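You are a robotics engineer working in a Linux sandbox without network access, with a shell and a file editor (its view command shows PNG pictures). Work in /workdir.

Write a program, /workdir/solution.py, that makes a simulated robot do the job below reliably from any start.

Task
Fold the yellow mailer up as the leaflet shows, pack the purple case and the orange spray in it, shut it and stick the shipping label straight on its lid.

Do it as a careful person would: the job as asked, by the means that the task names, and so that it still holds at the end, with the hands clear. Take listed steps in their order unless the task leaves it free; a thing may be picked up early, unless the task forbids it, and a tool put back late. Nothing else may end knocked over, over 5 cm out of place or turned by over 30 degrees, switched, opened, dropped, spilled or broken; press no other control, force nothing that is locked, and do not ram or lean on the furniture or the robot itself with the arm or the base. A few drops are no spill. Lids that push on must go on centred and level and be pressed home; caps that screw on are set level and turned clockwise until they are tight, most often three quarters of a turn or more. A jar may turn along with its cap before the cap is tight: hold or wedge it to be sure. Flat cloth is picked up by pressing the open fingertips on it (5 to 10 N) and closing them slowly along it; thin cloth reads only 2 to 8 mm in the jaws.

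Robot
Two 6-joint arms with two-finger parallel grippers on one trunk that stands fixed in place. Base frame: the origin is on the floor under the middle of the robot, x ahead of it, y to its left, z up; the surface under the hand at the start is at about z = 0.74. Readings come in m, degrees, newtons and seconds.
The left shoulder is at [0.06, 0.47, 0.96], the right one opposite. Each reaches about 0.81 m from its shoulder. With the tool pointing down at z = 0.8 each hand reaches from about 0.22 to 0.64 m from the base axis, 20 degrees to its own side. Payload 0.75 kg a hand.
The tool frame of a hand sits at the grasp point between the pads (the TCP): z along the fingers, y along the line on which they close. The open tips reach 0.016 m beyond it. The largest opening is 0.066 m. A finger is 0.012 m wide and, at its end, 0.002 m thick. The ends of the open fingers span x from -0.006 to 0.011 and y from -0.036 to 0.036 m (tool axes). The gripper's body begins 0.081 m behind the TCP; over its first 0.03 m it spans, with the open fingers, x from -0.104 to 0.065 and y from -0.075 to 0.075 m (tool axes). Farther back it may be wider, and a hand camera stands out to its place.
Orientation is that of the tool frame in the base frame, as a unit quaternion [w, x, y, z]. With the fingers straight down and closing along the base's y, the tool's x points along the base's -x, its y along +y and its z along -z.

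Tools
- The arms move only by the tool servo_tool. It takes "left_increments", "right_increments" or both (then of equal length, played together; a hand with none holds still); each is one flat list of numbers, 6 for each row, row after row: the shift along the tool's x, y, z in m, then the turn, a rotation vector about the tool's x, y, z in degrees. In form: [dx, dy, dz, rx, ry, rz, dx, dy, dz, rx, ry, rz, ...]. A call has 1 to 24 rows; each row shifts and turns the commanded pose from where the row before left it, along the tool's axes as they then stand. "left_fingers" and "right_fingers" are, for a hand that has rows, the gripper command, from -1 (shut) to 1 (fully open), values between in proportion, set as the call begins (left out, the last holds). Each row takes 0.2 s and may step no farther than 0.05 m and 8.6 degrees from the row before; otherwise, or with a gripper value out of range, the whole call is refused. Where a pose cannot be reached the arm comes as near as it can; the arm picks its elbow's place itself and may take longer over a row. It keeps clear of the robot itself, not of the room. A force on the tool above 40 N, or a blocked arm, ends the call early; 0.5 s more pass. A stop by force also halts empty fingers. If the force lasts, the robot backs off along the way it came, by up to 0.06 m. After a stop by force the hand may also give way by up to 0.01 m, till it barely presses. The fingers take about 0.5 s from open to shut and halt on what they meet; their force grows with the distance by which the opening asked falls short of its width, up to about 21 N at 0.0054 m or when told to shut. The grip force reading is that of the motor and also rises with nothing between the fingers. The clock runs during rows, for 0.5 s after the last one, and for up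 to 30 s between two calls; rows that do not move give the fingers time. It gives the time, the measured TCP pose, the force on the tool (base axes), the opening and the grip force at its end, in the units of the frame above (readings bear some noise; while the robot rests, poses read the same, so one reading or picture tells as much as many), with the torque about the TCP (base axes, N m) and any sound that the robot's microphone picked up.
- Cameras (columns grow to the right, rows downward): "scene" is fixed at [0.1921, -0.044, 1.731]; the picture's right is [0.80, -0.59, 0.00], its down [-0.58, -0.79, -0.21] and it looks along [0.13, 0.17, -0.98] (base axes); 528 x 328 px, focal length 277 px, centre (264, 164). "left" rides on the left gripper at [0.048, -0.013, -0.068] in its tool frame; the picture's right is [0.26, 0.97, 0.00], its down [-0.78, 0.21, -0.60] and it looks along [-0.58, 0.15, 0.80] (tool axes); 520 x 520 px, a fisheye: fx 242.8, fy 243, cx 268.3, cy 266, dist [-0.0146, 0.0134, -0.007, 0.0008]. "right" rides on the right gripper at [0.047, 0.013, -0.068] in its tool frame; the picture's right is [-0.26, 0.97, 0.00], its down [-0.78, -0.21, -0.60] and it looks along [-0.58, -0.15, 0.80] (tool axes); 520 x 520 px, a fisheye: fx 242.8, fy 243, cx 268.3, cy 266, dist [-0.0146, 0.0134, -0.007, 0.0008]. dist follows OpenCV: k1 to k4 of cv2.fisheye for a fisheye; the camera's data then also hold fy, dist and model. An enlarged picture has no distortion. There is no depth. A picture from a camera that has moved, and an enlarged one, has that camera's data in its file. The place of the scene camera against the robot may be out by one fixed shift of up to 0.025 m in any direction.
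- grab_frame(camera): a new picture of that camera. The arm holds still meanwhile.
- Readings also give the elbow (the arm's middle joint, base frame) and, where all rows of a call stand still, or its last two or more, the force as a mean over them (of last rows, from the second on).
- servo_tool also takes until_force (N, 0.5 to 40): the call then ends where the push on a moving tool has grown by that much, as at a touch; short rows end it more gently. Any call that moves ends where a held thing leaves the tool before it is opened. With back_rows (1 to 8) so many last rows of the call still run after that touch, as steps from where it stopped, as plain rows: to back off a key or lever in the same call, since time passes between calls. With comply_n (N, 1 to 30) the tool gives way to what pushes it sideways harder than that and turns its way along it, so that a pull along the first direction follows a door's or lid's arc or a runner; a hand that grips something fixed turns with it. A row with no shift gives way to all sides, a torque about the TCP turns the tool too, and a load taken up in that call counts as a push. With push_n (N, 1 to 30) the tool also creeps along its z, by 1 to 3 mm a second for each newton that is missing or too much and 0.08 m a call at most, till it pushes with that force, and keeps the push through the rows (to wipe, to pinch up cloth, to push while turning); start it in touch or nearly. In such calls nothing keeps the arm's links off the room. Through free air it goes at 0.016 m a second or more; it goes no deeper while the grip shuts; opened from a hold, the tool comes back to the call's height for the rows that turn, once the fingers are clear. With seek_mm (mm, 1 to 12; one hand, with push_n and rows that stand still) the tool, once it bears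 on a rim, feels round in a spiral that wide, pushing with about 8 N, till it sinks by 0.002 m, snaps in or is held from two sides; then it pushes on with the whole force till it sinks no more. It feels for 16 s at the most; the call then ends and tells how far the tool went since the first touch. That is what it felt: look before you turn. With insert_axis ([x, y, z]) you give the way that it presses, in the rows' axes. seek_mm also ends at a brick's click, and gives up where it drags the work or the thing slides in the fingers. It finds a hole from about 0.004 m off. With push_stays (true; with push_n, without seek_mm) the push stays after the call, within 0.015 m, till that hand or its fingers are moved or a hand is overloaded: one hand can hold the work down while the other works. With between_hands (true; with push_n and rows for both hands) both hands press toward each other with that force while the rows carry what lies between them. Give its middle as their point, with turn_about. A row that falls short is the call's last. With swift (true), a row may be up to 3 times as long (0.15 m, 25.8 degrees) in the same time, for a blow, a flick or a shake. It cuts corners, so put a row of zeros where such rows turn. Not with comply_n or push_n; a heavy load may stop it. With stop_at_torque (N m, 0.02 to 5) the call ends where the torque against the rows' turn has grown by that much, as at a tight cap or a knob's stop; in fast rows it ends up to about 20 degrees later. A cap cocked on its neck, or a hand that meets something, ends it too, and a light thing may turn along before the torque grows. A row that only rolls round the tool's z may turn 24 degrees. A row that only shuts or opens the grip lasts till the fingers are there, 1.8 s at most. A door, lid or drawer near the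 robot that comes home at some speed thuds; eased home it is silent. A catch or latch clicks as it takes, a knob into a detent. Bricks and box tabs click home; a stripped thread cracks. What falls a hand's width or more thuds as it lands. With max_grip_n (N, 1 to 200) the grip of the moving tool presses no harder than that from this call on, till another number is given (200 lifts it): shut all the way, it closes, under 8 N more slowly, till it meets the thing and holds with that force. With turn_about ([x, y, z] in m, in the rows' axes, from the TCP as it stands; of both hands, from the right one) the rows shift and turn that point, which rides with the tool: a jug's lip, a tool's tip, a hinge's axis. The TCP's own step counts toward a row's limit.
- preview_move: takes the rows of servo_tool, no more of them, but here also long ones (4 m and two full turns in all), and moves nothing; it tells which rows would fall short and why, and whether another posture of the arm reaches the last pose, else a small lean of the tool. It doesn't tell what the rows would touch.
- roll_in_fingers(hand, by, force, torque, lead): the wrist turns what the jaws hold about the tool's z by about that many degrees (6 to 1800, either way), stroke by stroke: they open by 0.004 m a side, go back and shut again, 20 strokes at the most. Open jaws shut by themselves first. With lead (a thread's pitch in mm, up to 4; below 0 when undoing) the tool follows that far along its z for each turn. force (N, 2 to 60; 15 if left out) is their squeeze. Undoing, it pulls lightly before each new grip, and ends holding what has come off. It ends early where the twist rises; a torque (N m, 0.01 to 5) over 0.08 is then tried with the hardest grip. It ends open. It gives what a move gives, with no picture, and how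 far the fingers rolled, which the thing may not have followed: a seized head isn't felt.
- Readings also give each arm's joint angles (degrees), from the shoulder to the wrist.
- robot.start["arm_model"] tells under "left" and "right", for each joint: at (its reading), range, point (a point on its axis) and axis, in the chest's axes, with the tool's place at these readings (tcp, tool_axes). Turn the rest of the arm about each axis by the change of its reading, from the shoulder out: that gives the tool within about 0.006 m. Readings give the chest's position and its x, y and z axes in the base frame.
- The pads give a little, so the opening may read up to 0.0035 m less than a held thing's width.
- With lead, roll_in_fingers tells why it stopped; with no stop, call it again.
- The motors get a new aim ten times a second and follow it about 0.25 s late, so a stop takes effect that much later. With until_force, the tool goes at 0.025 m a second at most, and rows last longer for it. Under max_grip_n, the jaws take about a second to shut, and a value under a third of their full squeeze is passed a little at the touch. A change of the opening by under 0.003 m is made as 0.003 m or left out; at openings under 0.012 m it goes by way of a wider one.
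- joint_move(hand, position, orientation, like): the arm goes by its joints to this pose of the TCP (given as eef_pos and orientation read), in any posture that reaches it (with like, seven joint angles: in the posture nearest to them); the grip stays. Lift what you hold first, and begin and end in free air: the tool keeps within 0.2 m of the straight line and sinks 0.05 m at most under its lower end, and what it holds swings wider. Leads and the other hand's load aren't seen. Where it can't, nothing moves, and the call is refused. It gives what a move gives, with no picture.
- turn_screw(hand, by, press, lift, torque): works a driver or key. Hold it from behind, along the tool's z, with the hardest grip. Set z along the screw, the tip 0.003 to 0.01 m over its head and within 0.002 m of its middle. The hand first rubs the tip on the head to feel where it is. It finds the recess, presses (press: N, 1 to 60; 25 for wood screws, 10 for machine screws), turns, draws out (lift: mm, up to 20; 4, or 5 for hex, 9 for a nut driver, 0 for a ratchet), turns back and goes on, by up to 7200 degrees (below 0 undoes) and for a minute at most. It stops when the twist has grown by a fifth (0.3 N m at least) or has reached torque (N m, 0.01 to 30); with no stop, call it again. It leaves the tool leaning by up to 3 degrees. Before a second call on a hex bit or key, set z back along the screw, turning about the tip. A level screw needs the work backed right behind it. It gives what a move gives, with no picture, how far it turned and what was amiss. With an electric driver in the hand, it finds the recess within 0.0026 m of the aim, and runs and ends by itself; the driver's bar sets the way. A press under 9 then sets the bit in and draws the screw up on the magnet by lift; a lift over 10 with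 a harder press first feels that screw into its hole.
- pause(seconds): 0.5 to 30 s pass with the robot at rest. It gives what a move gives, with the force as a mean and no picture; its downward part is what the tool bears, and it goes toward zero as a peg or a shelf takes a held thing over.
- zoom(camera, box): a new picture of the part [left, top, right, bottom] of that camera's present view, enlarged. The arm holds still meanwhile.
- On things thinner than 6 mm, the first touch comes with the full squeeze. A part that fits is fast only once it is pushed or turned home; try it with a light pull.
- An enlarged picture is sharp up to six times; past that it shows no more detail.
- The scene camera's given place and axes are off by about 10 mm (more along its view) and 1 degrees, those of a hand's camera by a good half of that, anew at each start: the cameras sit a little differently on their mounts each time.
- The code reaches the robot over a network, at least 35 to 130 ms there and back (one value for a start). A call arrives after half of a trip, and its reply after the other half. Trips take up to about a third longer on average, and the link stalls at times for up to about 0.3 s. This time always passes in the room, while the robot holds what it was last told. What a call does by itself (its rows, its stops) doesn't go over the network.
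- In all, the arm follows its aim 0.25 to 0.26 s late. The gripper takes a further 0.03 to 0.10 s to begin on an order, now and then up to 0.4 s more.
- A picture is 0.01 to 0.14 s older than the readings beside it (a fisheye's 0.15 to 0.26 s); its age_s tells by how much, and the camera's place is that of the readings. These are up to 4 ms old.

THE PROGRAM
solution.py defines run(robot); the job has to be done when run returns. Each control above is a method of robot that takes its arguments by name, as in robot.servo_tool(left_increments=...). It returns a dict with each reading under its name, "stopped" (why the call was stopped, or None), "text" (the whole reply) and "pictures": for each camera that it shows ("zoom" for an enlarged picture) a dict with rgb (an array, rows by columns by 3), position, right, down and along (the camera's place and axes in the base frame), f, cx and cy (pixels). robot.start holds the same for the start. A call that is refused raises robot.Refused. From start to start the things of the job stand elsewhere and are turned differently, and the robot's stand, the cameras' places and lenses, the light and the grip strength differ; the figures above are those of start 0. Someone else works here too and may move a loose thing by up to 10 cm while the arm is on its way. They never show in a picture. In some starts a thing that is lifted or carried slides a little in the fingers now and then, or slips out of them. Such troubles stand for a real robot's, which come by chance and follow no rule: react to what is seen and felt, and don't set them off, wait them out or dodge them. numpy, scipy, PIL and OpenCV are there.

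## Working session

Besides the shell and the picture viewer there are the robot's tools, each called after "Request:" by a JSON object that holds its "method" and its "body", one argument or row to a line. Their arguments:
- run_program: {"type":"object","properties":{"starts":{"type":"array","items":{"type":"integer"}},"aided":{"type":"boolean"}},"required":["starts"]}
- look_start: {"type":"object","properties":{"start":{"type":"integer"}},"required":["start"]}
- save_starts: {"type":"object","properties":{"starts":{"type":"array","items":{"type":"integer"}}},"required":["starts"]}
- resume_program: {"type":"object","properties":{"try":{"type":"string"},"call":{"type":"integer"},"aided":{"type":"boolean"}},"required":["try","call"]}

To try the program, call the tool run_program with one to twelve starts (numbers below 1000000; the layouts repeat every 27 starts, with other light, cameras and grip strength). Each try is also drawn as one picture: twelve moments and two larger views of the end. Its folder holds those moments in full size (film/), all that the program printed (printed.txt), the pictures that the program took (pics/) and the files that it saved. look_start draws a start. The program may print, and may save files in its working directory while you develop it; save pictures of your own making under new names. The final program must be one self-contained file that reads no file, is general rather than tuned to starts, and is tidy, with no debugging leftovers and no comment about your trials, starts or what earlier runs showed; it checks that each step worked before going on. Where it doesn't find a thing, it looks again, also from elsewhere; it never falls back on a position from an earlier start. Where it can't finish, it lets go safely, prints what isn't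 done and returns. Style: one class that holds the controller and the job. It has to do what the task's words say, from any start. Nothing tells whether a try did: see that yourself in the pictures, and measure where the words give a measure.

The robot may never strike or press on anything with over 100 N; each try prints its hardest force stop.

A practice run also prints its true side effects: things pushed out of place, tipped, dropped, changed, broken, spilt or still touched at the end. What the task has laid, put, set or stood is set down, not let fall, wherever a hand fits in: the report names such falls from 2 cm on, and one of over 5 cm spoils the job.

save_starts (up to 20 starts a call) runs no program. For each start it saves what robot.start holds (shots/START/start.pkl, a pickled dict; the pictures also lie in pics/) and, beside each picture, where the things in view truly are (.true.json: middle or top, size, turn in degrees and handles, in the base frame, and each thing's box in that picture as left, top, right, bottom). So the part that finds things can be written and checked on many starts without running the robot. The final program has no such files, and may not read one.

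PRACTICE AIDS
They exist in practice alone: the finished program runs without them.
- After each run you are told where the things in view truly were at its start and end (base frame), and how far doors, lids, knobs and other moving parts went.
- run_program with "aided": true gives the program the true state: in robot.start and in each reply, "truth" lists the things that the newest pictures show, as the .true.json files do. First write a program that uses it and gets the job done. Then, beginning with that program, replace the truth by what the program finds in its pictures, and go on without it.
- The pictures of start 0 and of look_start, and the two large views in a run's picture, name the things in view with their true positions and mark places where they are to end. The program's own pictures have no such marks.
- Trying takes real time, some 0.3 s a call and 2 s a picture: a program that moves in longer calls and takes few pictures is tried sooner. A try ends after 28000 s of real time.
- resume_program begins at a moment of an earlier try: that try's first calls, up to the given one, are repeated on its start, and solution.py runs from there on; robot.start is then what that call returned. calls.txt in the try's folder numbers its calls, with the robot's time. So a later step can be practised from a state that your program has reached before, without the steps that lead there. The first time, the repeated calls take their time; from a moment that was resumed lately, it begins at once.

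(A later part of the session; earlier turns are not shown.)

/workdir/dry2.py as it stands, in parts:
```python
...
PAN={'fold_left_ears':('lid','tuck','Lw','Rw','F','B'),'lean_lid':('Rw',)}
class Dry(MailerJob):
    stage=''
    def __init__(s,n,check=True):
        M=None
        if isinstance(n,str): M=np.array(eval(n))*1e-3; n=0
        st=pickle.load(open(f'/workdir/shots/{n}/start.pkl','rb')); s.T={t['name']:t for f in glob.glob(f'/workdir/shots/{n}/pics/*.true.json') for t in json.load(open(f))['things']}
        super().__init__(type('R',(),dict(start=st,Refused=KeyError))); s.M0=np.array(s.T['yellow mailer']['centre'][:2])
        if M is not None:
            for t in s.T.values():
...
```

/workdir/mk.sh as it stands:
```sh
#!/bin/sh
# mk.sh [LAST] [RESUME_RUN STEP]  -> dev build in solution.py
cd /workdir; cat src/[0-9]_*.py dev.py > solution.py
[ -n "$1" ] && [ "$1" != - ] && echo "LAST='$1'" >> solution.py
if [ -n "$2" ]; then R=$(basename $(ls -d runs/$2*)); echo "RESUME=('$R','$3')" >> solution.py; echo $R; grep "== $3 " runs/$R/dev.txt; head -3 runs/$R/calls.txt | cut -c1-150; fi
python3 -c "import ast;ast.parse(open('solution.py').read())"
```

```bash
cd /workdir && sed -n 291,560p src/4_fold.py
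```

```text
        sign, dips, roll = (1, (54, 75), 0) if wall == "back" else (-1, (80, 90), 180)

        def pinch(angle, short=0):
            folds = {wall: np.interp(angle - first, [0, 50], [self.fold(wall), 93]), ear: angle}
            axes = ry(sign * (90 - folds[wall])) @ aim(sign * angle - 90, np.interp(angle, [10, 48], dips), roll)
            tip, axes = self.at(self.on(ear, sign * 92, 121, folds), axes)
            return tip - short * axes[:, 2], axes

        for _ in range(3):
            first = self.fold(ear)
            self.travel(LEFT, pinch(first, 90), opening=32)
            self.move(LEFT, pinch(first), step=15, free=True)
            self.grip(LEFT, 0)
            if self.holds_card(LEFT):
                self.move(LEFT, *map(pinch, np.linspace(first, 140, 24)))
                self.wait(12)
                self.move(LEFT, *map(pinch, np.linspace(132, 87, 7)))
            folded = self.holds_card(LEFT)
            self.grip(LEFT, 24)
            self.back_off(LEFT, 85)
            self.move(LEFT, (self.at((-20, 190, 150), LEVEL)[0], self.aimed(LEFT)[1]))
            self.travel(LEFT, self.at((-12, 190, 130), aim(-90, 55)), opening=30)
            self.look({wall: self.fold(wall), ear: 85 if folded else first})
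            if folded:
                return
        raise RuntimeError(f"the left {wall} ear was not folded")

    def fold_left_ears(self):
        self.hold_flap(-10, -130, 50)
        for wall in ("front", "back"):
            if self.fold((LEFT, wall + " ear")) < 60:
                self.turn_ear(wall)

    def sweep_ear(self, sign):
        """Sweep a right ear (-1 front, 1 back) round its crease with a fingertip; its wall is locked."""
        def tip(inward, outward, swing, dip=53, height=16):
            roll = 45 if sign < 0 else np.interp(outward, [-14, 31], [50, 0])
            return self.at((sign * (59 - inward), -85 - outward, height), aim(90 - sign * swing, dip, roll))

        swing = -15 if sign > 0 else 5
        self.move(RIGHT, tip(-34, 60, swing, 55, 70), tip(-32, 38, swing, 55), opening=0, step=18, free=True)
        self.move(RIGHT, tip(-18, 40, swing, 55), tip(12, 42, -8, 55), tip(28, 31, -5), tip(34, 8, 8),
                  tip(33, -14, 18), tip(29, -30, 24), step=8)
        self.wait(8)
        self.move(RIGHT, tip(34, 0, 15), tip(34, 25, 5), tip(40, 65, 0, 52, 55), step=12)
        self.move(RIGHT, self.at((0, -170, 100), aim(90, 52, 10)), free=True)

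    def take_left_wall(self):
        """Make sure that the left hand has the locked left wall in its fingers; gives its pose."""
        if not self.holds_wall(LEFT):
            self.travel(LEFT, self.straddle(LEFT, 85, 130, 90), opening=30, roll=150)
            self.move(LEFT, self.straddle(LEFT, 85, 75, 90), self.straddle(LEFT, 85, 14, 90), step=12, free=True)
            self.grip(LEFT, 0)
        if not self.holds_wall(LEFT):
            raise RuntimeError("the left wall is not in the fingers")
        return self.aimed(LEFT)

    def fold_right_ears(self):
        """Fold both right ears in while the left hand presses the locked left wall down."""
        ears = {1: (RIGHT, "back ear"), -1: (RIGHT, "front ear")}
        tip, axes = self.take_left_wall()
        self.move(LEFT, (tip - [0, 0, 11], axes), step=6)
        self.look({"front": 90, "back": 90, **{ear: self.fold(ear) for ear in ears.values()}})
        for sign, ear in ears.items():
            if self.fold(ear) < 60:
                self.sweep_ear(sign)
        self.move(LEFT, (tip, axes), step=4)
        self.look(dict.fromkeys(ears.values(), 85))
        if min(map(self.fold, ears.values())) < 60:
            raise RuntimeError("a right ear is not folded in")

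    # ------------------------------------------------------------------ side walls

    def crease_left_side(self):
        """Hold the left flap down and roll the tray over it, so that the flap springs up afterwards."""
        at, holder, front = self.at, aim(-90, 55), min(92, self.fold("front"))
        crease = np.array([0, 88, 1.5])
        handle = RIGHT, "front ear"

        def ear(roll, back=0, bent=0):
            spot = self.on(handle, -92, -115, {handle: bent}) - crease
            axes = rx(-roll) @ ry(front - 90) @ aim(90, 28 - roll / 2)
            return at(crease + rx(-roll) @ spot - back * axes[:, 2], axes)

        for roll in (53, 56, 58):
            self.move(LEFT, at((-12, 141, 70), holder), at((-12, 141, 20), holder), opening=30, free=True)
            self.move(LEFT, at((-12, 141, -2), holder), step=5)
            self.move(RIGHT, at((-10, -150, 50), aim(83, 47)), at((-40, -180, 95), aim(85, 40)), free=True)
            self.look()
            bent = min(0, self.fold(handle))
            self.move(RIGHT, ear(0, 55, bent), ear(0, 3, bent), ear(0), opening=66, step=18, free=True)
            self.grip(RIGHT, 0)
            if self.holds_card(RIGHT):
                self.move(RIGHT, *map(ear, np.linspace(5, roll, 10)))
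                self.wait(6)
                self.move(RIGHT, *map(ear, np.linspace(47, 30, 4)))
            self.move(LEFT, at((-12, 175, 50), holder), at((-12, 250, 100), holder))
            if self.holds_card(RIGHT):
                self.move(RIGHT, *map(ear, np.linspace(25, 0, 6)))
            self.grip(RIGHT, 30)
            self.move(RIGHT, ear(0, 45), at((-30, -150, 110), aim(85, 45)), free=True)
            self.look({"front": front, "back": self.fold("back"), (LEFT, "outer"): 23, handle: -9})
            if self.fold((LEFT, "outer")) > 16:
                return
        raise RuntimeError("the left flap lies too low to get under it")

    @staticmethod
    def side_axes(side, dip):
        """Jaws that straddle a side wall."""
        return ry(-15 if side == RIGHT else 0) @ aim(-side * 90, dip, side * 90)

    def under_flap(self, side, angle, dip, overlap=24, gap=0, lift=0):
        """Shut fingers under the free end of a side flap that stands at an angle."""
        y = 88 + 134 * cos(angle) - overlap * cos(dip) + (13 + gap) * sin(dip)
        z = 1.5 + 134 * sin(angle) - overlap * sin(dip) - (13 + gap) * cos(dip)
        return self.at((-4, side * y, z + lift), self.side_axes(side, dip))

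    def bend_over(self, side):
        """Bend the upright flap over the ears, opening the jaws round it."""
        def bend(angle, opening=0):
            radius = np.interp(angle, [0, 90], [38, 42])
            y, z = max(53, 86 - radius * sin(angle) + 3 * cos(angle)), 66 + radius * cos(angle) + 3 * sin(angle)
            return self.at((-4, side * y, z), self.side_axes(side, np.interp(angle, [0, 50], [62, 70])), side * opening / 2)

        self.move(side, *map(bend, (10, 20, 30, 40)), step=15)
        for opening in (16, 32, 48):
            self.move(side, bend(40, opening), opening=opening)
        self.move(side, *[bend(angle, 48) for angle in (50, 60, 70, 80, 90)], step=15)

    def take_curl(self, side):
        """Straddle a flap that has been bent over before, and bring it upright."""
        def pose(angle, short=0):
            tilt = rx(side * (angle - 90))
            axes = tilt @ self.side_axes(side, 70)
            return self.at([-4, side * 88, 1.5] + tilt @ [0, side * 7, 50] - short * axes[:, 2], axes, -side * 24)

        first = self.fold((side, "outer"))
        self.travel(side, pose(first - 8, 90), opening=48, roll=side * 150)
        self.move(side, pose(first - 8), step=12, free=True)
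        self.move(side, *map(pose, np.linspace(first, 90, 6)))

    def straddle(self, side, y, z, dip, pad=0):
        return self.at((-4, side * y, z), self.side_axes(side, dip), side * pad)

    def pinch_side(self, side):
        """Push the inner wall down and pinch it to the outer wall."""
        self.clicks = 0
        way = (98, 48, 72), (94, 41, 76), (92, 35, 80), (92, 28, 84)
        self.move(side, *[self.straddle(side, *spot, -24) for spot in way], step=4)
        for opening, *spot in ((33, 73, 23, 87), (21, 79, 18, 91), (0, 82, 14, 92)):
            self.move(side, self.straddle(side, *spot), step=4)
            self.grip(side, opening)
            if opening:
                self.grip(side, opening + 3)
        for name in ("outer", "top", "inner", "front ear", "back ear"):
            self.belief[FOLD[side, name]] = 90

    def rock_side(self, side):
        """Rock the pinched wall while bearing down on it, till its tabs click home."""
        def height():
            return self.in_mailer(self.pose(side)[0])[2]

        for _ in range(3):
            for dip in (80, 96) * 4:
                if self.clicks or height() < 7:
                    break
                self.move(side, self.straddle(side, 89.5 - self.opening(side) / 2, height() - 9, dip), step=3, swivel=2)
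            self.move(side, self.straddle(side, 85, height() - 1, 90), swivel=2)
            if self.clicks:
                self.locked.add(side)
                return
            self.grip(side, 16)
            self.move(side, self.straddle(side, 82, 24, 90), step=5)
            self.grip(side, 0)
        raise RuntimeError(f"the {NAME[side]} side wall did not lock")

    def raise_left_flap(self):
        """Get the shut fingers under the left flap and bring it upright."""
        def under(angle):
            return self.under_flap(LEFT, angle, np.interp(angle, [30, 90], [38, 62]), np.interp(angle, [25, 45], [14, 24]))

        first = self.fold((LEFT, "outer"))
        self.travel(LEFT, self.at((-4, 245, 75), self.side_axes(LEFT, 40)), opening=0, roll=150)
        self.move(LEFT, self.under_flap(LEFT, first, 38, -4, 2), self.under_flap(LEFT, first, 38, 14, 2), free=True)
        self.move(LEFT, *map(under, np.linspace(first, 92, 9)), step=15)

    def close_left_side(self):
        """Roll the left flap over the ears and lock it; the right hand holds the floor, then the back wall."""
        if LEFT in self.locked:
            return
        at, holder = self.at, aim(86, 60)
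        self.move(RIGHT, at((-12, -70, 90), holder), at((-12, -61, 22), holder), opening=16, free=True)
        self.move(RIGHT, at((-12, -61, -4), holder), step=5)
        if self.fold((LEFT, "top")) > 25:
            self.take_curl(LEFT)
        else:
            self.raise_left_flap()
            self.bend_over(LEFT)
        self.move(RIGHT, at((-12, -70, 90), holder))
        self.hold_wall("back")
        self.pinch_side(LEFT)
        self.rock_side(LEFT)
        self.leave_wall()

    def carry_tray(self):
        """Take the tray by its left wall; gives the hand's pose for any lift and any later place of the tray."""
        tip, axes = self.take_left_wall()
        spot, axes = self.in_mailer(tip), rz(-self.place[2]) @ axes
        return lambda lift: self.at(spot + [0, 0, lift], axes, edge=0)

    def raise_right_flap(self):
        """Lift the tray, and lower it again with its right flap on the right hand."""
        def under(angle, lift=0):
            dip, overlap = np.interp(angle, [20, 90], [34, 62]), np.interp(angle, [0, 30], [18, 24])
            return self.under_flap(RIGHT, angle, dip, overlap, 0, lift)

        carried = self.carry_tray()
        lifted = carried(100)
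        self.belief[PLACE] = 390, max(90, self.place[1] - 40), 0
        self.move(RIGHT, self.at((-20, -200, 170), aim(90, 45, -30)), self.at((-4, -290, 190), aim(90, 40, -50)),
                  opening=0, free=True)
        self.rest[LEFT] = carried(0)
        self.move(LEFT, lifted, carried(130), free=True)
        self.move(RIGHT, self.under_flap(RIGHT, 0, 34, -20, 6, 130), self.under_flap(RIGHT, 0, 34, 18, 6, 130),
                  step=15, free=True)
        shares = np.linspace(0, 1, 10)[1:]
        self.move_both([carried(130 * (1 - k)) for k in shares], [under(60 * k, 130 * (1 - k)) for k in shares],
                       step=30, swivel=8)
        self.move(RIGHT, *map(under, (68, 76, 84, 92)), step=15)
        del self.rest[LEFT]
        if not self.holds_wall(LEFT):
            raise RuntimeError("the tray has slipped out of the fingers")
        self.look({(RIGHT, "outer"): 85, (RIGHT, "top"): 3, (RIGHT, "inner"): 3})

    def close_right_side(self):
        """Roll the right flap over the ears and lock it, the left hand holding the left wall."""
        if RIGHT in self.locked:
            return
        if self.fold((RIGHT, "top")) > 25:
            self.take_left_wall()
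            self.take_curl(RIGHT)
        else:
            self.raise_right_flap()
            self.bend_over(RIGHT)
        self.pinch_side(RIGHT)
        self.rock_side(RIGHT)
        self.grip(RIGHT, 28)
        self.back_off(RIGHT, 90)
        self.move(RIGHT, self.at((-20, -200, 170), aim(90, 60, -50)))

    def set_tray(self):
        """Set the tray where both hands reach all of it."""
        carried = self.carry_tray()
        self.move(LEFT, carried(10))
        self.belief[PLACE] = 390, 90, 0
        self.move(LEFT, carried(10), carried(0), step=10)
        self.grip(LEFT, 28)
        self.back_off(LEFT, 90)
        for side in HANDS:
            self.park(side)
        self.look({"lid": self.fold("lid")})
```

```bash
cd /workdir && cat src/5_pack.py
```

```text
    # ------------------------------------------------------------------ packing

    @staticmethod
    def blob(mask):
        """The largest solid patch of a mask."""
        mask = cv2.morphologyEx(mask.astype(np.uint8), cv2.MORPH_OPEN, np.ones((5, 5), np.uint8))
        count, labels, stats, _ = cv2.connectedComponentsWithStats(mask)
        return labels == 1 + (stats[1:, cv2.CC_STAT_AREA].argmax() if count > 1 else 0)

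    @staticmethod
    def rectangle(mask, grid):
        """Middle, direction of the long side, length and width of a patch, by lines through its sides."""
        contour = max(cv2.findContours(mask.astype(np.uint8), cv2.RETR_EXTERNAL, cv2.CHAIN_APPROX_NONE)[0], key=len)
        rim = grid[contour[:, 0, 1], contour[:, 0, 0], :2]
        middle, size, angle = cv2.minAreaRect(rim.astype(np.float32))
        direction, half = wrap(angle + 90 * (size[0] < size[1]), 180), np.sort(size)[::-1] / 2
        for _ in range(3):
            local, rise, spread = (rim - middle) @ rz(direction)[:2, :2], 0, 1
            for axis, sign in product((0, 1), (1, -1)):
                across, lengthwise = local[:, axis], local[:, 1 - axis]
                near = (sign * across > half[axis] - 5) & (abs(lengthwise) < half[1 - axis] - 7)
                if near.sum() > 10:
                    near &= abs(across - np.median(across[near])) < 2
                    centred = lengthwise[near] - lengthwise[near].mean()
                    rise, spread = rise + (2 * axis - 1) * centred @ across[near], spread + centred @ centred
            direction += bearing(rise, spread)
        return np.array(middle), direction, *(2 * half)

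    def find_case(self, view, near, reach, base):
        grid, pixels = self.plan_view(view, near, base + 13, reach)
        hue, saturation, value = (self.sample(channel, pixels) for channel in view["hsv"])
        patch = self.blob((hue > 245) & (hue < 315) & (saturation > .15) & (value > 60))
        if patch.sum() > 4000:
            middle, direction, length, width = self.rectangle(patch, grid)
            if 100 < length < 135 and 48 < width < 80:
                return middle, direction

    def find_spray(self, view, near, reach, base):
        """The spray's middle and the direction of its cap: the grey body lies next to the orange."""
        grid, pixels = self.plan_view(view, near, base + 17, reach)
        hue, saturation, value = (self.sample(channel, pixels) for channel in view["hsv"])
        cap = grid[self.blob((hue > 8) & (hue < 33) & (saturation > .3) & (value > 110))][:, :2]
        if not 300 < len(cap) < 1800:
            return None
        directions, pose = np.arange(0, 360, 3), self.camera_pose(view)

        def colours(across):
            strip = np.array([(-behind, across, 0) for behind in range(28, 76, 4)])
            spots = np.array([strip @ rz(d).T for d in directions]) + [*cap.mean(0), base + 17]
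            return np.stack([self.sample(view["rgb"][..., k].astype(float), self.project(view, pose, spots), 1)
                             for k in range(3)], -1)

        score = 0
        for across in (-1, 1):
            body, beside = colours(10 * across), colours(27 * across)
            grey = (np.ptp(body, axis=-1) < .25 * body.max(-1)) & (body.max(-1) > 80)
            score += np.sqrt((grey * np.minimum(np.linalg.norm(body - beside, axis=-1), 60)).mean(1))
        score = sum(np.roll(score, k) for k in range(-3, 4))
        direction = directions[score.argmax()]
        return cap.mean(0) - 32 * np.array([cos(direction), sin(direction)]), direction

    def find_item(self, finder):
        """Look for an item from above the left of the mat, then from elsewhere."""
        for camera, spot, heading in ((LEFT, (40, 260, 190), 0), (SCENE, None, 0), (LEFT, (120, 330, 190), -20),
                                      (LEFT, (-60, 330, 190), 0), (LEFT, (-20, 110, 220), -90), (LEFT, (-20, -40, 220), -70)):
            near = self.at(spot or (60, 200, 0), LEVEL)[0]
            if camera == LEFT:
                self.travel(LEFT, self.at(spot, aim(heading, 85)), opening=66)
            view = self.photograph(camera, near + [[x, y, 0] for x in (-250, 250) for y in (-280, 280)])
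            found = finder(view, near, 280, MAT)
            if found:
                return found
        raise RuntimeError("an item is nowhere to be seen")

    def above(self, middle, direction, height):
        """Left fingers straight down at a point, closing across a direction."""
        reach = bearing(middle[1] - 470, middle[0] - 60)
        axes = upright(reach + wrap(direction - reach, 180))
        return np.array([*middle, MAT + height]) - 3.5 * axes[:, 0], axes

    def inside(self, middle):
        return (abs(self.in_mailer([*middle, MAT])[:2]) < (45, 65)).all()

    def pick(self, finder, width, depth, base=0):
        """Take an item, looking again from close above it; gives whether it is in the fingers."""
        def above(height):
            return self.above(middle, direction, height + floor)

        middle, direction = self.find_item(finder)
        floor = base * self.inside(middle)
        self.travel(LEFT, above(150), opening=66)
        for _ in range(6):
            self.move(LEFT, above(75), free=True)
            found = finder(self.photograph(LEFT), middle, 170, MAT + floor)
            if not found:
                return False
            settled = np.linalg.norm(found[0] - middle) < 6 and abs(wrap(found[1] - direction, 180)) < 10
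            middle, direction = found
            if settled:
                break
            self.travel(LEFT, above(110))
        self.move(LEFT, above(depth + 32), free=True)
        self.move(LEFT, above(depth), step=5, free=True)
        if self.lag(LEFT) < 9:
            self.grip(LEFT, 0)
            self.grip(LEFT, 0)
        if self.holds_item(width):
            self.rest[LEFT] = above(depth)
        else:
            self.grip(LEFT, 66)
        self.move(LEFT, above(105), step=20, free=True)
        return self.holds_item(width)

    def holds_item(self, width):
        if abs(self.opening(LEFT) - width) > 5:
            self.rest.pop(LEFT, None)
        return abs(self.opening(LEFT) - width) <= 5

    def set_down(self, width, pose):
        """Lower the item in the left hand the last bit, let go of it and rise; gives whether it was still held."""
        tip, axes = pose
        self.move(LEFT, (tip + [0, 0, 13], axes), step=20, free=True)
        held = self.holds_item(width)
        if held:
            self.rest[LEFT] = pose
            self.move(LEFT, pose, step=4)
            del self.rest[LEFT]
        self.grip(LEFT, min(66, width + 14))
        self.move(LEFT, (np.r_[tip[:2], MAT + 130], axes), step=15, free=True)
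        self.grip(LEFT, 66)
        return held

    def clear_room(self):
        """Move an item aside that lies where the left flap has to go."""
        items = (self.find_case, 55, 6), (self.find_spray, 34, 11)
        places = [self.find_item(finder) for finder, *_ in items]
        for number, (finder, width, depth) in enumerate(items):
            middle, direction = places[number]
            corner = middle - abs(rz(direction)[:2, :2]) @ [56, width / 2] - [0, self.place[1]]
            if corner[0] < 460 and corner[1] < 215 and self.pick(finder, width, depth):
                spot = max((self.blank + [x, 335] for x in (60, 140, 220)),
                           key=lambda spot: np.linalg.norm(spot - places[1 - number][0]))
                self.travel(LEFT, self.above(spot, 0, 110))
                self.set_down(width, self.above(spot, 0, depth - 1))
                places[number] = spot, 0
        self.park(LEFT)
        self.look()

    def pack(self, finder, width, depth, base):
        """Set an item down in the middle of the mailer, on what lies `base` high there."""
        def over(height, shift):
            return self.at((shift[0] - 2, shift[1], height), upright(-90))

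        self.look()
        for _ in range(5):
            if not self.pick(finder, width, depth, base):
                continue
            self.travel(LEFT, over(110, (0, 190)))
            if not self.holds_item(width):
                continue
            tip, axes = self.pose(LEFT)
            spot = tip + 3.5 * axes[:, 0]
            found = finder(self.photograph(LEFT), spot, 110, spot[2] - depth)
            slid = spot[1] - found[0][1] if found else 0
            shift = 0, np.clip(slid, -40, 40) * (abs(slid) > 10)
            self.move(LEFT, over(110, shift))
            if self.holds_item(width) and self.set_down(width, over(base + depth - 1, shift)):
                found = finder(self.photograph(LEFT), self.place, 110, MAT + base)
                if found and self.inside(found[0]):
                    return
        raise RuntimeError("an item did not get into the mailer")

    def pack_case(self):
        self.pack(self.find_case, 55, 6, 3)

    def pack_spray(self):
        self.pack(self.find_spray, 34, 11, 25)

    # ------------------------------------------------------------------ the lid

    def hold(self, side, dip):
        """Press two fingertips on the top of a side wall."""
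        def spot(y, z):
            return self.at((-22, side * y, z), aim(-side * 90, dip), edge=7)

        self.travel(side, spot(150, 140), opening=56)
        self.move(side, spot(85, 80), free=True)
        self.move(side, spot(85, 66), spot(91, 47), step=4)

    def unhold(self, side):
        axes = rz(-self.place[2]) @ self.aimed(side)[1]
        self.move(side, *[self.at((-22, side * y, z), axes, edge=7) for y, z in ((86, 70), (95, 90), (190, 150))])

    @staticmethod
    def on_lid(angle, up, inward, y):
        """A point so far along the lid and inward of it, the lid being raised by an angle in all."""
        return np.array([59 + up * cos(angle) - inward * sin(angle), y, 64.5 + up * sin(angle) + inward * cos(angle)])

    def lid_angle(self):
        return self.fold("back") + self.fold("lid")

    def fold_tuck(self):
        """Bend the tuck flap half way: its spring will keep the lid shut."""
        def pinch(angle, y=53):
            point = self.on_lid(lid, 115 + 42 * cos(angle), 42 * sin(angle), y)
            return self.at(point, ry(-lid - angle) @ aim(-90, 0, 90))

        self.park(LEFT)
        self.look({name: self.fold(name) for name in ("lid", "tuck")})
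        lid, first = self.lid_angle(), self.fold("tuck")
        self.hold(RIGHT, 55)
        self.travel(LEFT, pinch(first, 170), opening=44)
        self.move(LEFT, pinch(first), free=True)
        self.grip(LEFT, 0)
        if not self.holds_card(LEFT):
            raise RuntimeError("the tuck flap is not in the fingers")
        self.move(LEFT, *map(pinch, np.linspace(first + 10, 112, 11)))
        self.move(LEFT, *map(pinch, np.linspace(102, 58, 5)))
        self.grip(LEFT, 40)
        self.move(LEFT, pinch(58, 170))
        self.park(LEFT)
        self.unhold(RIGHT)
        self.look({"lid": lid - 90, "tuck": 55})
        if self.fold("tuck") < 40:
            raise RuntimeError("the tuck flap did not take its crease")

    def twist_wing(self, side):
        """Give a wing a first crease by twisting it in the slot of the jaws."""
        def slot(angle, out=6):
            dip = np.interp(angle, [0, 30, 60, 85, 105], [30, 40, 42, 30, 14])
            up = 62 + (out - 6) * sin(dip) / cos(dip)
            point = self.on_lid(lid, up, out * sin(angle), side * (77 + out * cos(angle)))
            return self.at(point, ry(90 - lid) @ rz(side * angle) @ aim(-side * 90, dip))

        lid, first = self.lid_angle(), self.fold((side, "wing"))
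        self.travel(side, slot(first, 80), opening=40)
        self.move(side, slot(first), free=True)
        self.grip(side, 6)
        self.move(side, *map(slot, np.linspace(first + 10, 105, 11)))
        self.wait(6)
        self.move(side, *map(slot, np.linspace(96, 60, 5)))
        self.grip(side, 24)
        self.move(side, slot(60, 70))

    def fold_wing(self, side):
        """Squeeze a wing against the lid between the jaws, so that it rests just past square."""
        def fork(inward, y):
            axes = ry(90 - lid) @ aim(-side * 90, np.interp(y, [60, 110], [20, 30]))
            return self.at(self.on_lid(lid, 68, inward, side * y), axes)

        wing, lid = (side, "wing"), self.lid_angle()
        self.hold(-side, 55 if side == LEFT else 45)
        if self.fold(wing) < 45:
            self.twist_wing(side)
        self.travel(side, fork(50, 150), opening=44)
        self.look({"lid": lid - 90, wing: max(56, self.fold(wing))})
        if self.fold(wing) < 45:
            raise RuntimeError("the wing did not take its crease")
        lid = self.lid_angle()
        self.move(side, fork(10, 145), fork(10, 108), free=True)
        self.move(side, fork(12, 92), fork(14, 78), fork(14, 64), step=5)
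        self.grip(side, 36)
        self.move(side, fork(14, 23), step=6)
        self.grip(side, 22)
        self.wait(8)
        self.grip(side, 66)
        self.move(side, fork(30, 23), step=5)
        self.move(side, fork(30, 110), fork(30, 170))
        self.park(side)
        self.unhold(-side)
        self.look({"lid": lid - 90, wing: 95, "tuck": self.fold("tuck")})
        if self.fold(wing) < SQUARE:
            raise RuntimeError("the wing does not stay folded in")

    def fold_left_wing(self):
        if self.fold((LEFT, "wing")) < SQUARE:
            self.fold_wing(LEFT)

    def fold_right_wing(self):
        if self.fold((RIGHT, "wing")) < SQUARE:
            self.fold_wing(RIGHT)

    def fork_lid(self, lid, bend, y=-42):
        """Right fingertips on the lid and on the tuck flap: the pose, and where on the lid the upper one is."""
        dip = np.interp(lid, [70, 140], [3, 40])
        fingers = ry(np.interp(lid, [70, 140], [70, -3])) @ [0, cos(dip), -sin(dip)]
        down, up, gaps = np.interp(bend, [55, 100], [25, 29]), 90, np.full(2, 1.5)
        normals = np.array([[sin(a), 0, -cos(a)] for a in (lid, lid + bend)])
        for _ in range(20):
            upper = self.on_lid(lid, up, -gaps[0], 0)
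            lower = self.on_lid(lid, 115 + down * cos(bend) + gaps[1] * sin(bend),
                                down * sin(bend) - gaps[1] * cos(bend), 0)
            span = upper - lower
            span[1] = -(span @ fingers) / fingers[1]
            up -= FORK - np.linalg.norm(span)
            axes = along(fingers, -span)
            gaps = 1.5 + 5 * abs(normals @ axes[:, 0])
        return self.at((upper + lower) / 2 + [0, y, 0], axes), up, y + span[1] / 2

    def enter_tuck(self):
        """Lower the lid with one fingertip while the other bends the tuck flap in behind the front wall."""
        def fork(lid, y=-42):
            return self.fork_lid(lid, np.interp(lid, [first, 130, 154, 162], [tuck, 118, 118, 112]), y)[0]

        first, tuck = min(125, self.lid_angle()), self.fold("tuck")
        self.hold(LEFT, 35)
        self.travel(RIGHT, fork(first - 14, -130), opening=FORK)
        self.move(RIGHT, fork(first - 14), step=12, free=True)
        stages = np.array_split(np.linspace(first - 8, 135, 14), 2) + [(139, 143, 147, 151), (154, 158, 162)]
        for lids in stages:
            self.move(RIGHT, *map(fork, lids), step=12, free=lids[-1] < 160)
            if self.lag(RIGHT) > 18:
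                self.move(RIGHT, *map(fork, np.linspace(lids[-1] - 15, first - 14, 12)))
                self.back_off(RIGHT, 90)
                raise RuntimeError("something is in the lid's way")
        self.unhold(LEFT)

    def shut_lid(self):
        """Put wings and tuck flap inside the tray, and press the lid home."""
        def top(lid, width=64, rise=0):
            return self.at(self.on_lid(lid, up, -1.5, y) + [0, 0, rise], aim(90, 45), -width / 2, 8.5)

        _, up, y = self.fork_lid(162, 112)
        if self.lid_angle() < 145:
            self.fold_left_wing()
            self.fold_right_wing()
            self.enter_tuck()
            self.move(RIGHT, top(164, FORK), step=6)
            self.move(RIGHT, top(165), opening=64, step=6)
        else:
            self.travel(RIGHT, top(150, rise=50), opening=64)
        self.move(RIGHT, top(170), top(175), top(180), top(180, rise=-6), step=5)
        self.wait(3)
        self.move(RIGHT, top(180, rise=100), step=12)
        self.park(RIGHT)
        self.look({"lid": 90, "tuck": 90})
        if self.lid_angle() < 175:
            raise RuntimeError("the lid is not shut")

    # ------------------------------------------------------------------ the label

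    def find_label(self, view, near, reach, height, slope=(0, 0)):
        """Middle and direction of a white patch of the label's size."""
        grid, pixels = self.plan_view(view, near, height, reach, slope)
        _, saturation, value = (self.sample(channel, pixels, 1) for channel in view["hsv"])
        white = ((saturation < .22) & (value > 125)).astype(np.uint8)
        for operation, size in ((cv2.MORPH_CLOSE, 7), (cv2.MORPH_OPEN, 15)):
            white = cv2.morphologyEx(white, operation, np.ones((size, size), np.uint8))
        count, labels = cv2.connectedComponents(white)
        for number in range(1, count):
            if (labels == number).sum() > 2600:
                middle, direction, length, width = self.rectangle(labels == number, grid)
                if 72 < length < 88 and 43 < width < 57:
                    return middle, direction

    @staticmethod
    def label_jaws(dip):
        return along(aim(72, dip)[:, 2], [0, 0, 1])

    def locate_label(self):
        """Look for the label to the right of where the blank lay, then again from right above it."""
        def seen_from(spot):
            self.travel(RIGHT, (np.array([spot[0] - 40, spot[1] - 15, MAT + 200]), aim(20, 80)), opening=66)
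            return self.find_label(self.photograph(RIGHT), spot, 170, FEEDER)

        for shift in ((0, 0), (0, 90), (-80, -40), (80, -40)):
            spot = self.blank + [110, -310] + shift
            found = seen_from(spot)
            if found and np.linalg.norm(found[0] - spot) > 30:
                found = seen_from(found[0])
            if found:
                return found
        raise RuntimeError("the label was not found")

    def peel_label(self):
        """Pinch the label's free end and lift it off the feeder."""
        def corner(x, z, dip=12, short=0):
            axes = rz(direction) @ self.label_jaws(dip)
            return [*middle, FEEDER] + rz(direction) @ (PINCH + [x, 0, z]) - axes @ [3.5, 0, short], axes

        middle, direction = self.locate_label()
        self.travel(RIGHT, corner(0, 70, 25, 30), opening=30)
        self.move(RIGHT, corner(0, 0, 12, 45), free=True)
        self.move(RIGHT, corner(0, 0), step=12, free=True)
        self.grip(RIGHT, 0)
        self.move(RIGHT, corner(3, 12), corner(10, 35), corner(20, 70), step=5)
        self.rest[RIGHT] = self.at((-30, -26, 74), rz(-PEEL_TURN) @ self.label_jaws(20))

    def label_in_hand(self):
        """Hold the label over the lid: where on it the fingertips are, and how they are turned on it.

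        A label that cannot be made out counts as held the way it was pinched: glued to a finger, it can
        only be laid, and the look at the lid afterwards tells whether it was there.
        """
        self.move(RIGHT, self.at((-30, -40, 150), self.label_jaws(12)), self.at((-30, -28, 115), self.label_jaws(12)), free=True)
        tip, axes = self.pose(RIGHT)
        spot = tip + 3.5 * axes[:, 0]
        for view in ((30, -40, 200), (10, 30, 220)):
            self.travel(LEFT, self.at(view, aim(-45, 80)), opening=66)
            found = self.find_label(self.photograph(LEFT), spot, 100, spot[2], -axes[:2, 1] / axes[2, 1])
            if found:
                middle, direction = found
                twist = wrap(bearing(axes[1, 2], axes[0, 2]) - 72 - direction)
                return (spot - [*middle, spot[2]]) @ rz(direction), twist * (abs(twist) > 4)
        return PINCH, 0

    def lay_label(self):
        """Lay the label on the bare half of the lid, and hold it there while the jaws leave it."""
        at, tacker = self.at, aim(-90, 60)

        def laid(z, short=0):
            axes = rz(twist - PEEL_TURN) @ self.label_jaws(20)
            return at(grasp + [0, -18, 66 + z] - short * axes[:, 2], axes)

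        self.peel_label()
        grasp, twist = self.label_in_hand()
        self.travel(LEFT, at((10, 110, 170), tacker), opening=30)
        self.move(RIGHT, laid(30), free=True)
        self.move(RIGHT, laid(8), step=4, free=True)
        self.rest.pop(RIGHT)
        self.move(LEFT, at((15, 10, 110), tacker), at((15, -12, 76), tacker, edge=8), free=True)
        self.move(LEFT, at((15, -12, 58), tacker, edge=8), step=4)
        self.grip(RIGHT, 10)
        self.move(RIGHT, laid(10, 40), step=4)
        self.move(RIGHT, laid(45, 90), laid(90, 130))
        self.move(LEFT, at((15, -12, 80), tacker, edge=8))

    def label_on_lid(self):
        """Where the label lies in the mailer's frame and how it is turned, seen from above."""
        self.travel(LEFT, self.at((20, -20, 170), aim(-70, 80)), opening=66)
        self.look()
        found = self.find_label(self.views[1], self.place, 90, MAT + 66)
        return found and (self.in_mailer([*found[0], MAT]), wrap(found[1] - self.place[2], 180))

    def stick_label(self):
        """Lay the label on the lid, unless it lies there already, and press it on all over."""
        at, presser = self.at, upright(-90, 0, -10)
        found = self.label_on_lid()
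        if not found:
            self.park(LEFT)
            self.lay_label()
        middle = found[0] if found else (0, -20)
        for x, y in ((22, 17), (22, 0), (22, -17), (-22, -17), (-22, 0), (-22, 17)):
            above, pressed = (at((middle[0] + x, middle[1] + y, z), presser) for z in (76, 58))
            self.move(LEFT, above, opening=22)
            self.move(LEFT, pressed, pressed, above, step=6)
        self.back_off(LEFT, 60)
        found = self.label_on_lid()
        self.park(LEFT)
        if not found or abs(found[1]) > 6:
            raise RuntimeError("the label is not straight on the lid")

    # ------------------------------------------------------------------ the job

    def steps(self):
        return [self.calibrate, self.clear_room, self.crease_walls, self.square_up,
                self.raise_front, self.raise_back, self.lean_lid, self.fold_left_ears, self.crease_left_side,
                self.close_left_side, self.fold_right_ears, self.close_right_side, self.set_tray,
                self.pack_case, self.pack_spray, self.fold_tuck, self.fold_left_wing, self.fold_right_wing,
                self.shut_lid, self.stick_label]

    def let_go(self):
        """Set down what is carried and back out of the work; the hand that holds the mailer goes last."""
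        self.goal = {side: self.joints(side) for side in HANDS}
        for side in (self.busy, -self.busy):
            with suppress(RuntimeError):
                if side in self.rest:
                    tip, axes = self.rest.pop(side)
                    self.move(side, (np.r_[tip[:2], max(tip[2], self.aimed(side)[0][2])], axes))
                    self.move(side, (tip, axes), step=8)
                elif not self.holds_wall(side):
                    self.retrace(side)
            with suppress(RuntimeError):
                self.grip(side, min(66, self.opening(side) + 24))
            for distance, rise in ((60, 50), (20, 80), (0, 50)) if self.aimed(side)[0][2] < MAT + 150 else ():
                with suppress(RuntimeError):
                    self.back_off(side, distance, rise)
                    break
        for side in HANDS:
            with suppress(RuntimeError):
                self.park(side)

    def attempt(self, step):
        """Carry out a step; after a mishap, let go, look afresh and begin the step again."""
        for tries in range(3):
            try:
                if tries and self.blank is not None:
                    self.look({crease: self.fold(crease) for crease in CREASES}, others=(0, 45, 90))
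                step()
                return True
            except RuntimeError as trouble:
                print(f"Trouble in '{step.__name__.replace('_', ' ')}': {trouble}.")
                self.let_go()
        return False

    def work(self):
        steps = self.steps()
        while steps and self.attempt(steps[0]):
            steps.pop(0)
        if steps:
            print("Not done:", ", ".join(step.__name__.replace("_", " ") for step in steps))
        else:
            print("The mailer is folded, packed, shut and labelled.")


def run(robot):
    MailerJob(robot).work()
```

```bash
cd /workdir && sed -i "s/^class Dry(MailerJob):/class Dry(MailerJob):\n    stage=''/" dry2.py && time python3 dry2.py 0 13; cat dev.py
```

```text
crease_walls r.mount/platform=2@32[13 0] r.q5=6@4[13] l.wrist/basket=7@21[13]
raise_front r.body/feeder=-4@16[0] l.cam/r mount=2@6[13 0]
fold_left_ears l.mount/Lw=3@6[0 13] l.mount/lid=3@6[13 0] l.f/F=0@6[13 0] l.f/Lw=4@14[13 0] l.body/Lw=7@15[0 13]
close_left_side l.clamp=-72@4[13 0] r.cam/feeder=1@27[0]
fold_right_ears r.cam/feeder=8@3[0]
close_right_side r.clamp=-77@3[0 13] l.rail/r rail=-2@15[0 13]
stick_label r.f/feeder=5@8[0 13] l.f/r f=5@16[0 13]

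# ======== dev harness (not part of the final program)
import pickle, os, time, re, inspect
np.set_printoptions(precision=1,suppress=True,linewidth=200)
SHORT={'front':'F','back':'B','lid':'lid','tuck':'tuck'}; TRUE={'front wall':'front','back wall':'back','lid':'lid','tuck flap':'tuck'}
for _s in HANDS:
    for _k,_v,_t in(('front ear','fe','front ear'),('back ear','be','back ear'),('wing','w','lid wing'),('outer','o','outer wall'),('top','t','wall top'),('inner','i','inner wall')):
        SHORT[_s,_k]=NAME[_s][0].upper()+_v; TRUE[NAME[_s]+' '+_t]=(_s,_k)
class Dev(MailerJob):
    def __init__(s,robot):
        super().__init__(robot); s.n=0; s.log=[]; s.things={t['name']:t for t in robot.start.get('truth',[])}; s.off=None; s.live={}; s.out=open('dev.txt','w'); s.stage=''
        s.faults=[[*x.split(':')[:2],int(x.split(':')[2])] for x in globals().get('FAULTS',{}).get(int(os.getcwd().split('start')[-1]),'').split()]
    def say(s,*a): print(*a,file=s.out,flush=True)
    def call(s,control,**kw):
        try: r=super().call(control,**kw)
        except RuntimeError as e: s.say(s.n,'REFUSED',control,e); raise
        s.n+=1; s.live={t['name']:t for t in r.get('truth',[])}; s.things.update(s.live)
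        if control in('grab_frame','zoom'): s.seen={**getattr(s,'seen',{}),**s.live}
        else: s.seen={}
        s.log.append(dict(n=s.n,stage=s.stage,control=control,r={k:v for k,v in r.items() if k!='pictures'},goal=dict(s.goal),command=dict(s.command)))
        for l in r['text'].split('\n'):
            if 'heard' in l: s.say(s.n,'HEARD',l[-60:])
        if r.get('stopped') or 'out of reach' in r['text']: s.say(s.n,'STOP',r['stopped'],*[l for l in r['text'].split('\n') if 'out of reach' in l])
        return r
    def truth(s,T):
        return {TRUE[n[14:]]:t['now'] for n,t in T.items() if n[14:] in TRUE}
    def tplace(s):
        t=s.things.get('yellow mailer')
        return None if t is None else np.array([*np.array(t['centre'][:2])*1e3,wrap(t['yaw']+90,180)])
    def play(s,tracks,opening=None,free=False):
        super().play(tracks,opening,free); s.report(tracks,free)
    def grip(s,h,o): super().grip(h,o); s.report([h],False)
    def report(s,tracks,free):
        o=f'{s.n} {s.stage}'
        for h in tracks:
            o+=f' {NAME[h][0]}{s.in_mailer(s.pose(h)[0]).round().astype(int)} e{(s.pose(h)[0]-s.aimed(h)[0]).round().astype(int)}{"f" if free else ""} F{np.round(s.reading[NAME[h]+"_ft_force"]).astype(int)} op{s.opening(h):.1f}'
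        A=s.truth(s.live); old=getattr(s,'shown',{}); ch={k:v for k,v in A.items() if abs(v-old.get(k,0))>1.5}; s.shown={**old,**ch}
        if s.off is not None: o+=f' M{s.tplace()+s.off-s.place}'+(f' tilt{s.things["yellow mailer"]["tilt"]}' if s.things["yellow mailer"]["tilt"] else '')
        s.say(re.sub(r'\[ +','[',re.sub(' +',' ',o)),*[f'{SHORT[k]}={v:.0f}' for k,v in ch.items()],)
        stack=[f.function for f in inspect.stack(0)]
        for f in s.faults:
            if f[0]==s.stage and f[1] in stack and 'let_go' not in stack:
                f[2]-=1
                if f[2]==0: raise RuntimeError('INJECTED '+f[1])
    def learn_trail(s,h,t):
        q=s.joints(h); s.log[-1].setdefault('trail',[]).append((h,s.trail_terms(h,q),s.command[h]-q,q-s.goal[h])); super().learn_trail(h,t)
    def find_label(s,*a):
        f=super().find_label(*a); t=s.things.get('shipping label'); s.say(s.n,'LABEL',f,t and (np.array(t['centre'])*1e3,t['yaw']+90,t['tilt'])); return f
    def item(s,name,f,base):
        t=s.things.get(name); s.say(s.n,'ITEM',name[7:],*(f and (f[0].round(),round(f[1])) or ['none']),'true',*(t and ((np.array(t['centre'])*1e3).round(),t['yaw']+90,t['tilt']) or [])); return f
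    def find_case(s,*a): return s.item('purple case',super().find_case(*a),a[3])
    def find_spray(s,*a): return s.item('orange spray',super().find_spray(*a),a[3])
    def rock_side(s,h):
        n=s.n; super().rock_side(h); s.say(s.n,'NOTE rocks',s.n-n-1)
    def label_in_hand(s):
        f=super().label_in_hand(); s.say(s.n,'INHAND',f); return f
    def photograph(s,camera,points=None):
        v=super().photograph(camera,points); s.log[-1]['view']={k:x for k,x in v.items() if k not in('hsv','yellow','green')}; s.log[-1]['belief']=s.belief.copy(); return v
    def update(s,loose,still=False):
        s.log and s.log[-1].update(prior=(s.belief.copy(),s.doubt.copy(),dict(loose),still,len(s.views)))
        t=time.process_time(); ok=super().update(loose,still); A=s.truth(getattr(s,'seen',{})); P=s.tplace()
        s.log and s.log[-1].update(post=s.belief.copy(),true=(P,A))
        if still and P is not None: s.off=s.place-P
        s.say(s.n,'LOOK',s.stage,f'{s.agreement(s.belief):.2f}' if ok else 'FAIL',f'{time.process_time()-t:.1f}s',s.place,*(['err',s.place-P-(0 if still else s.off)] if P is not None else []),
              *[f'{SHORT[k]}={s.fold(k):.0f}'+(f'/{A[k]:.0f}' if k in A else '') for k in CREASES if k in loose or abs(s.fold(k)-A.get(k,s.fold(k)))>4])
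        return ok
    def steps(s):
        steps=super().steps(); names=[f.__name__ for f in steps]; R=globals().get('RESUME'); first=0
        if R:
            d=pickle.load(open(f'/workdir/runs/{R[0]}/snap_{R[1]}.pkl','rb')); s.__dict__.update(d); first=names.index(R[1])
        last=names.index(globals().get('LAST') or names[-1])
        def wrapped(f):
            def g():
                s.stage=f.__name__; pickle.dump({k:v for k,v in s.__dict__.items() if k not in('robot','log','out','faults')},open(f'snap_{s.stage}.pkl','wb')); s.say('==',s.stage,'from call',s.n)
                try: f()
                except RuntimeError as e: s.say('TROUBLE',s.n,e); raise
                finally: s.say('END',s.stage,s.n,f"t{s.reading['clock']:.0f}",s.tplace(),*[f'{SHORT[k]}={v:.0f}' for k,v in s.truth(s.things).items() if abs(v-getattr(s,'ended',{}).get(k,0))>2.5]); s.ended=s.truth(s.things)
            g.__name__=f.__name__; return g
        return [wrapped(f) for f in steps[first:last+1]]
def run(robot):
    j=Dev(robot)
    try: j.work()
    finally: pickle.dump(j.log,open('log.pkl','wb'))
real	0m24.823s
user	0m24.861s
sys	0m0.093s
```

```bash
cd /workdir && cp -r src src_086 && sh mk.sh - && cat >> solution.py <<'E'
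FAULTS={27:'raise_front:bear_on:3 close_left_side:hold_wall:3 close_right_side:raise_right_flap:3 shut_lid:enter_tuck:7', 28:'fold_right_ears:sweep_ear:2 fold_tuck:fold_tuck:8 shut_lid:enter_tuck:9', 30:'fold_left_ears:turn_ear:4 close_right_side:rock_side:1 fold_left_wing:fold_wing:19 pack_case:pack:8', 31:'crease_left_side:crease_left_side:6 lean_lid:lean_lid:9 close_right_side:bend_over:5 stick_label:label_in_hand:1 shut_lid:enter_tuck:6', 34:'crease_walls:crease_front:10'}
E
```

```text
(no output)
```

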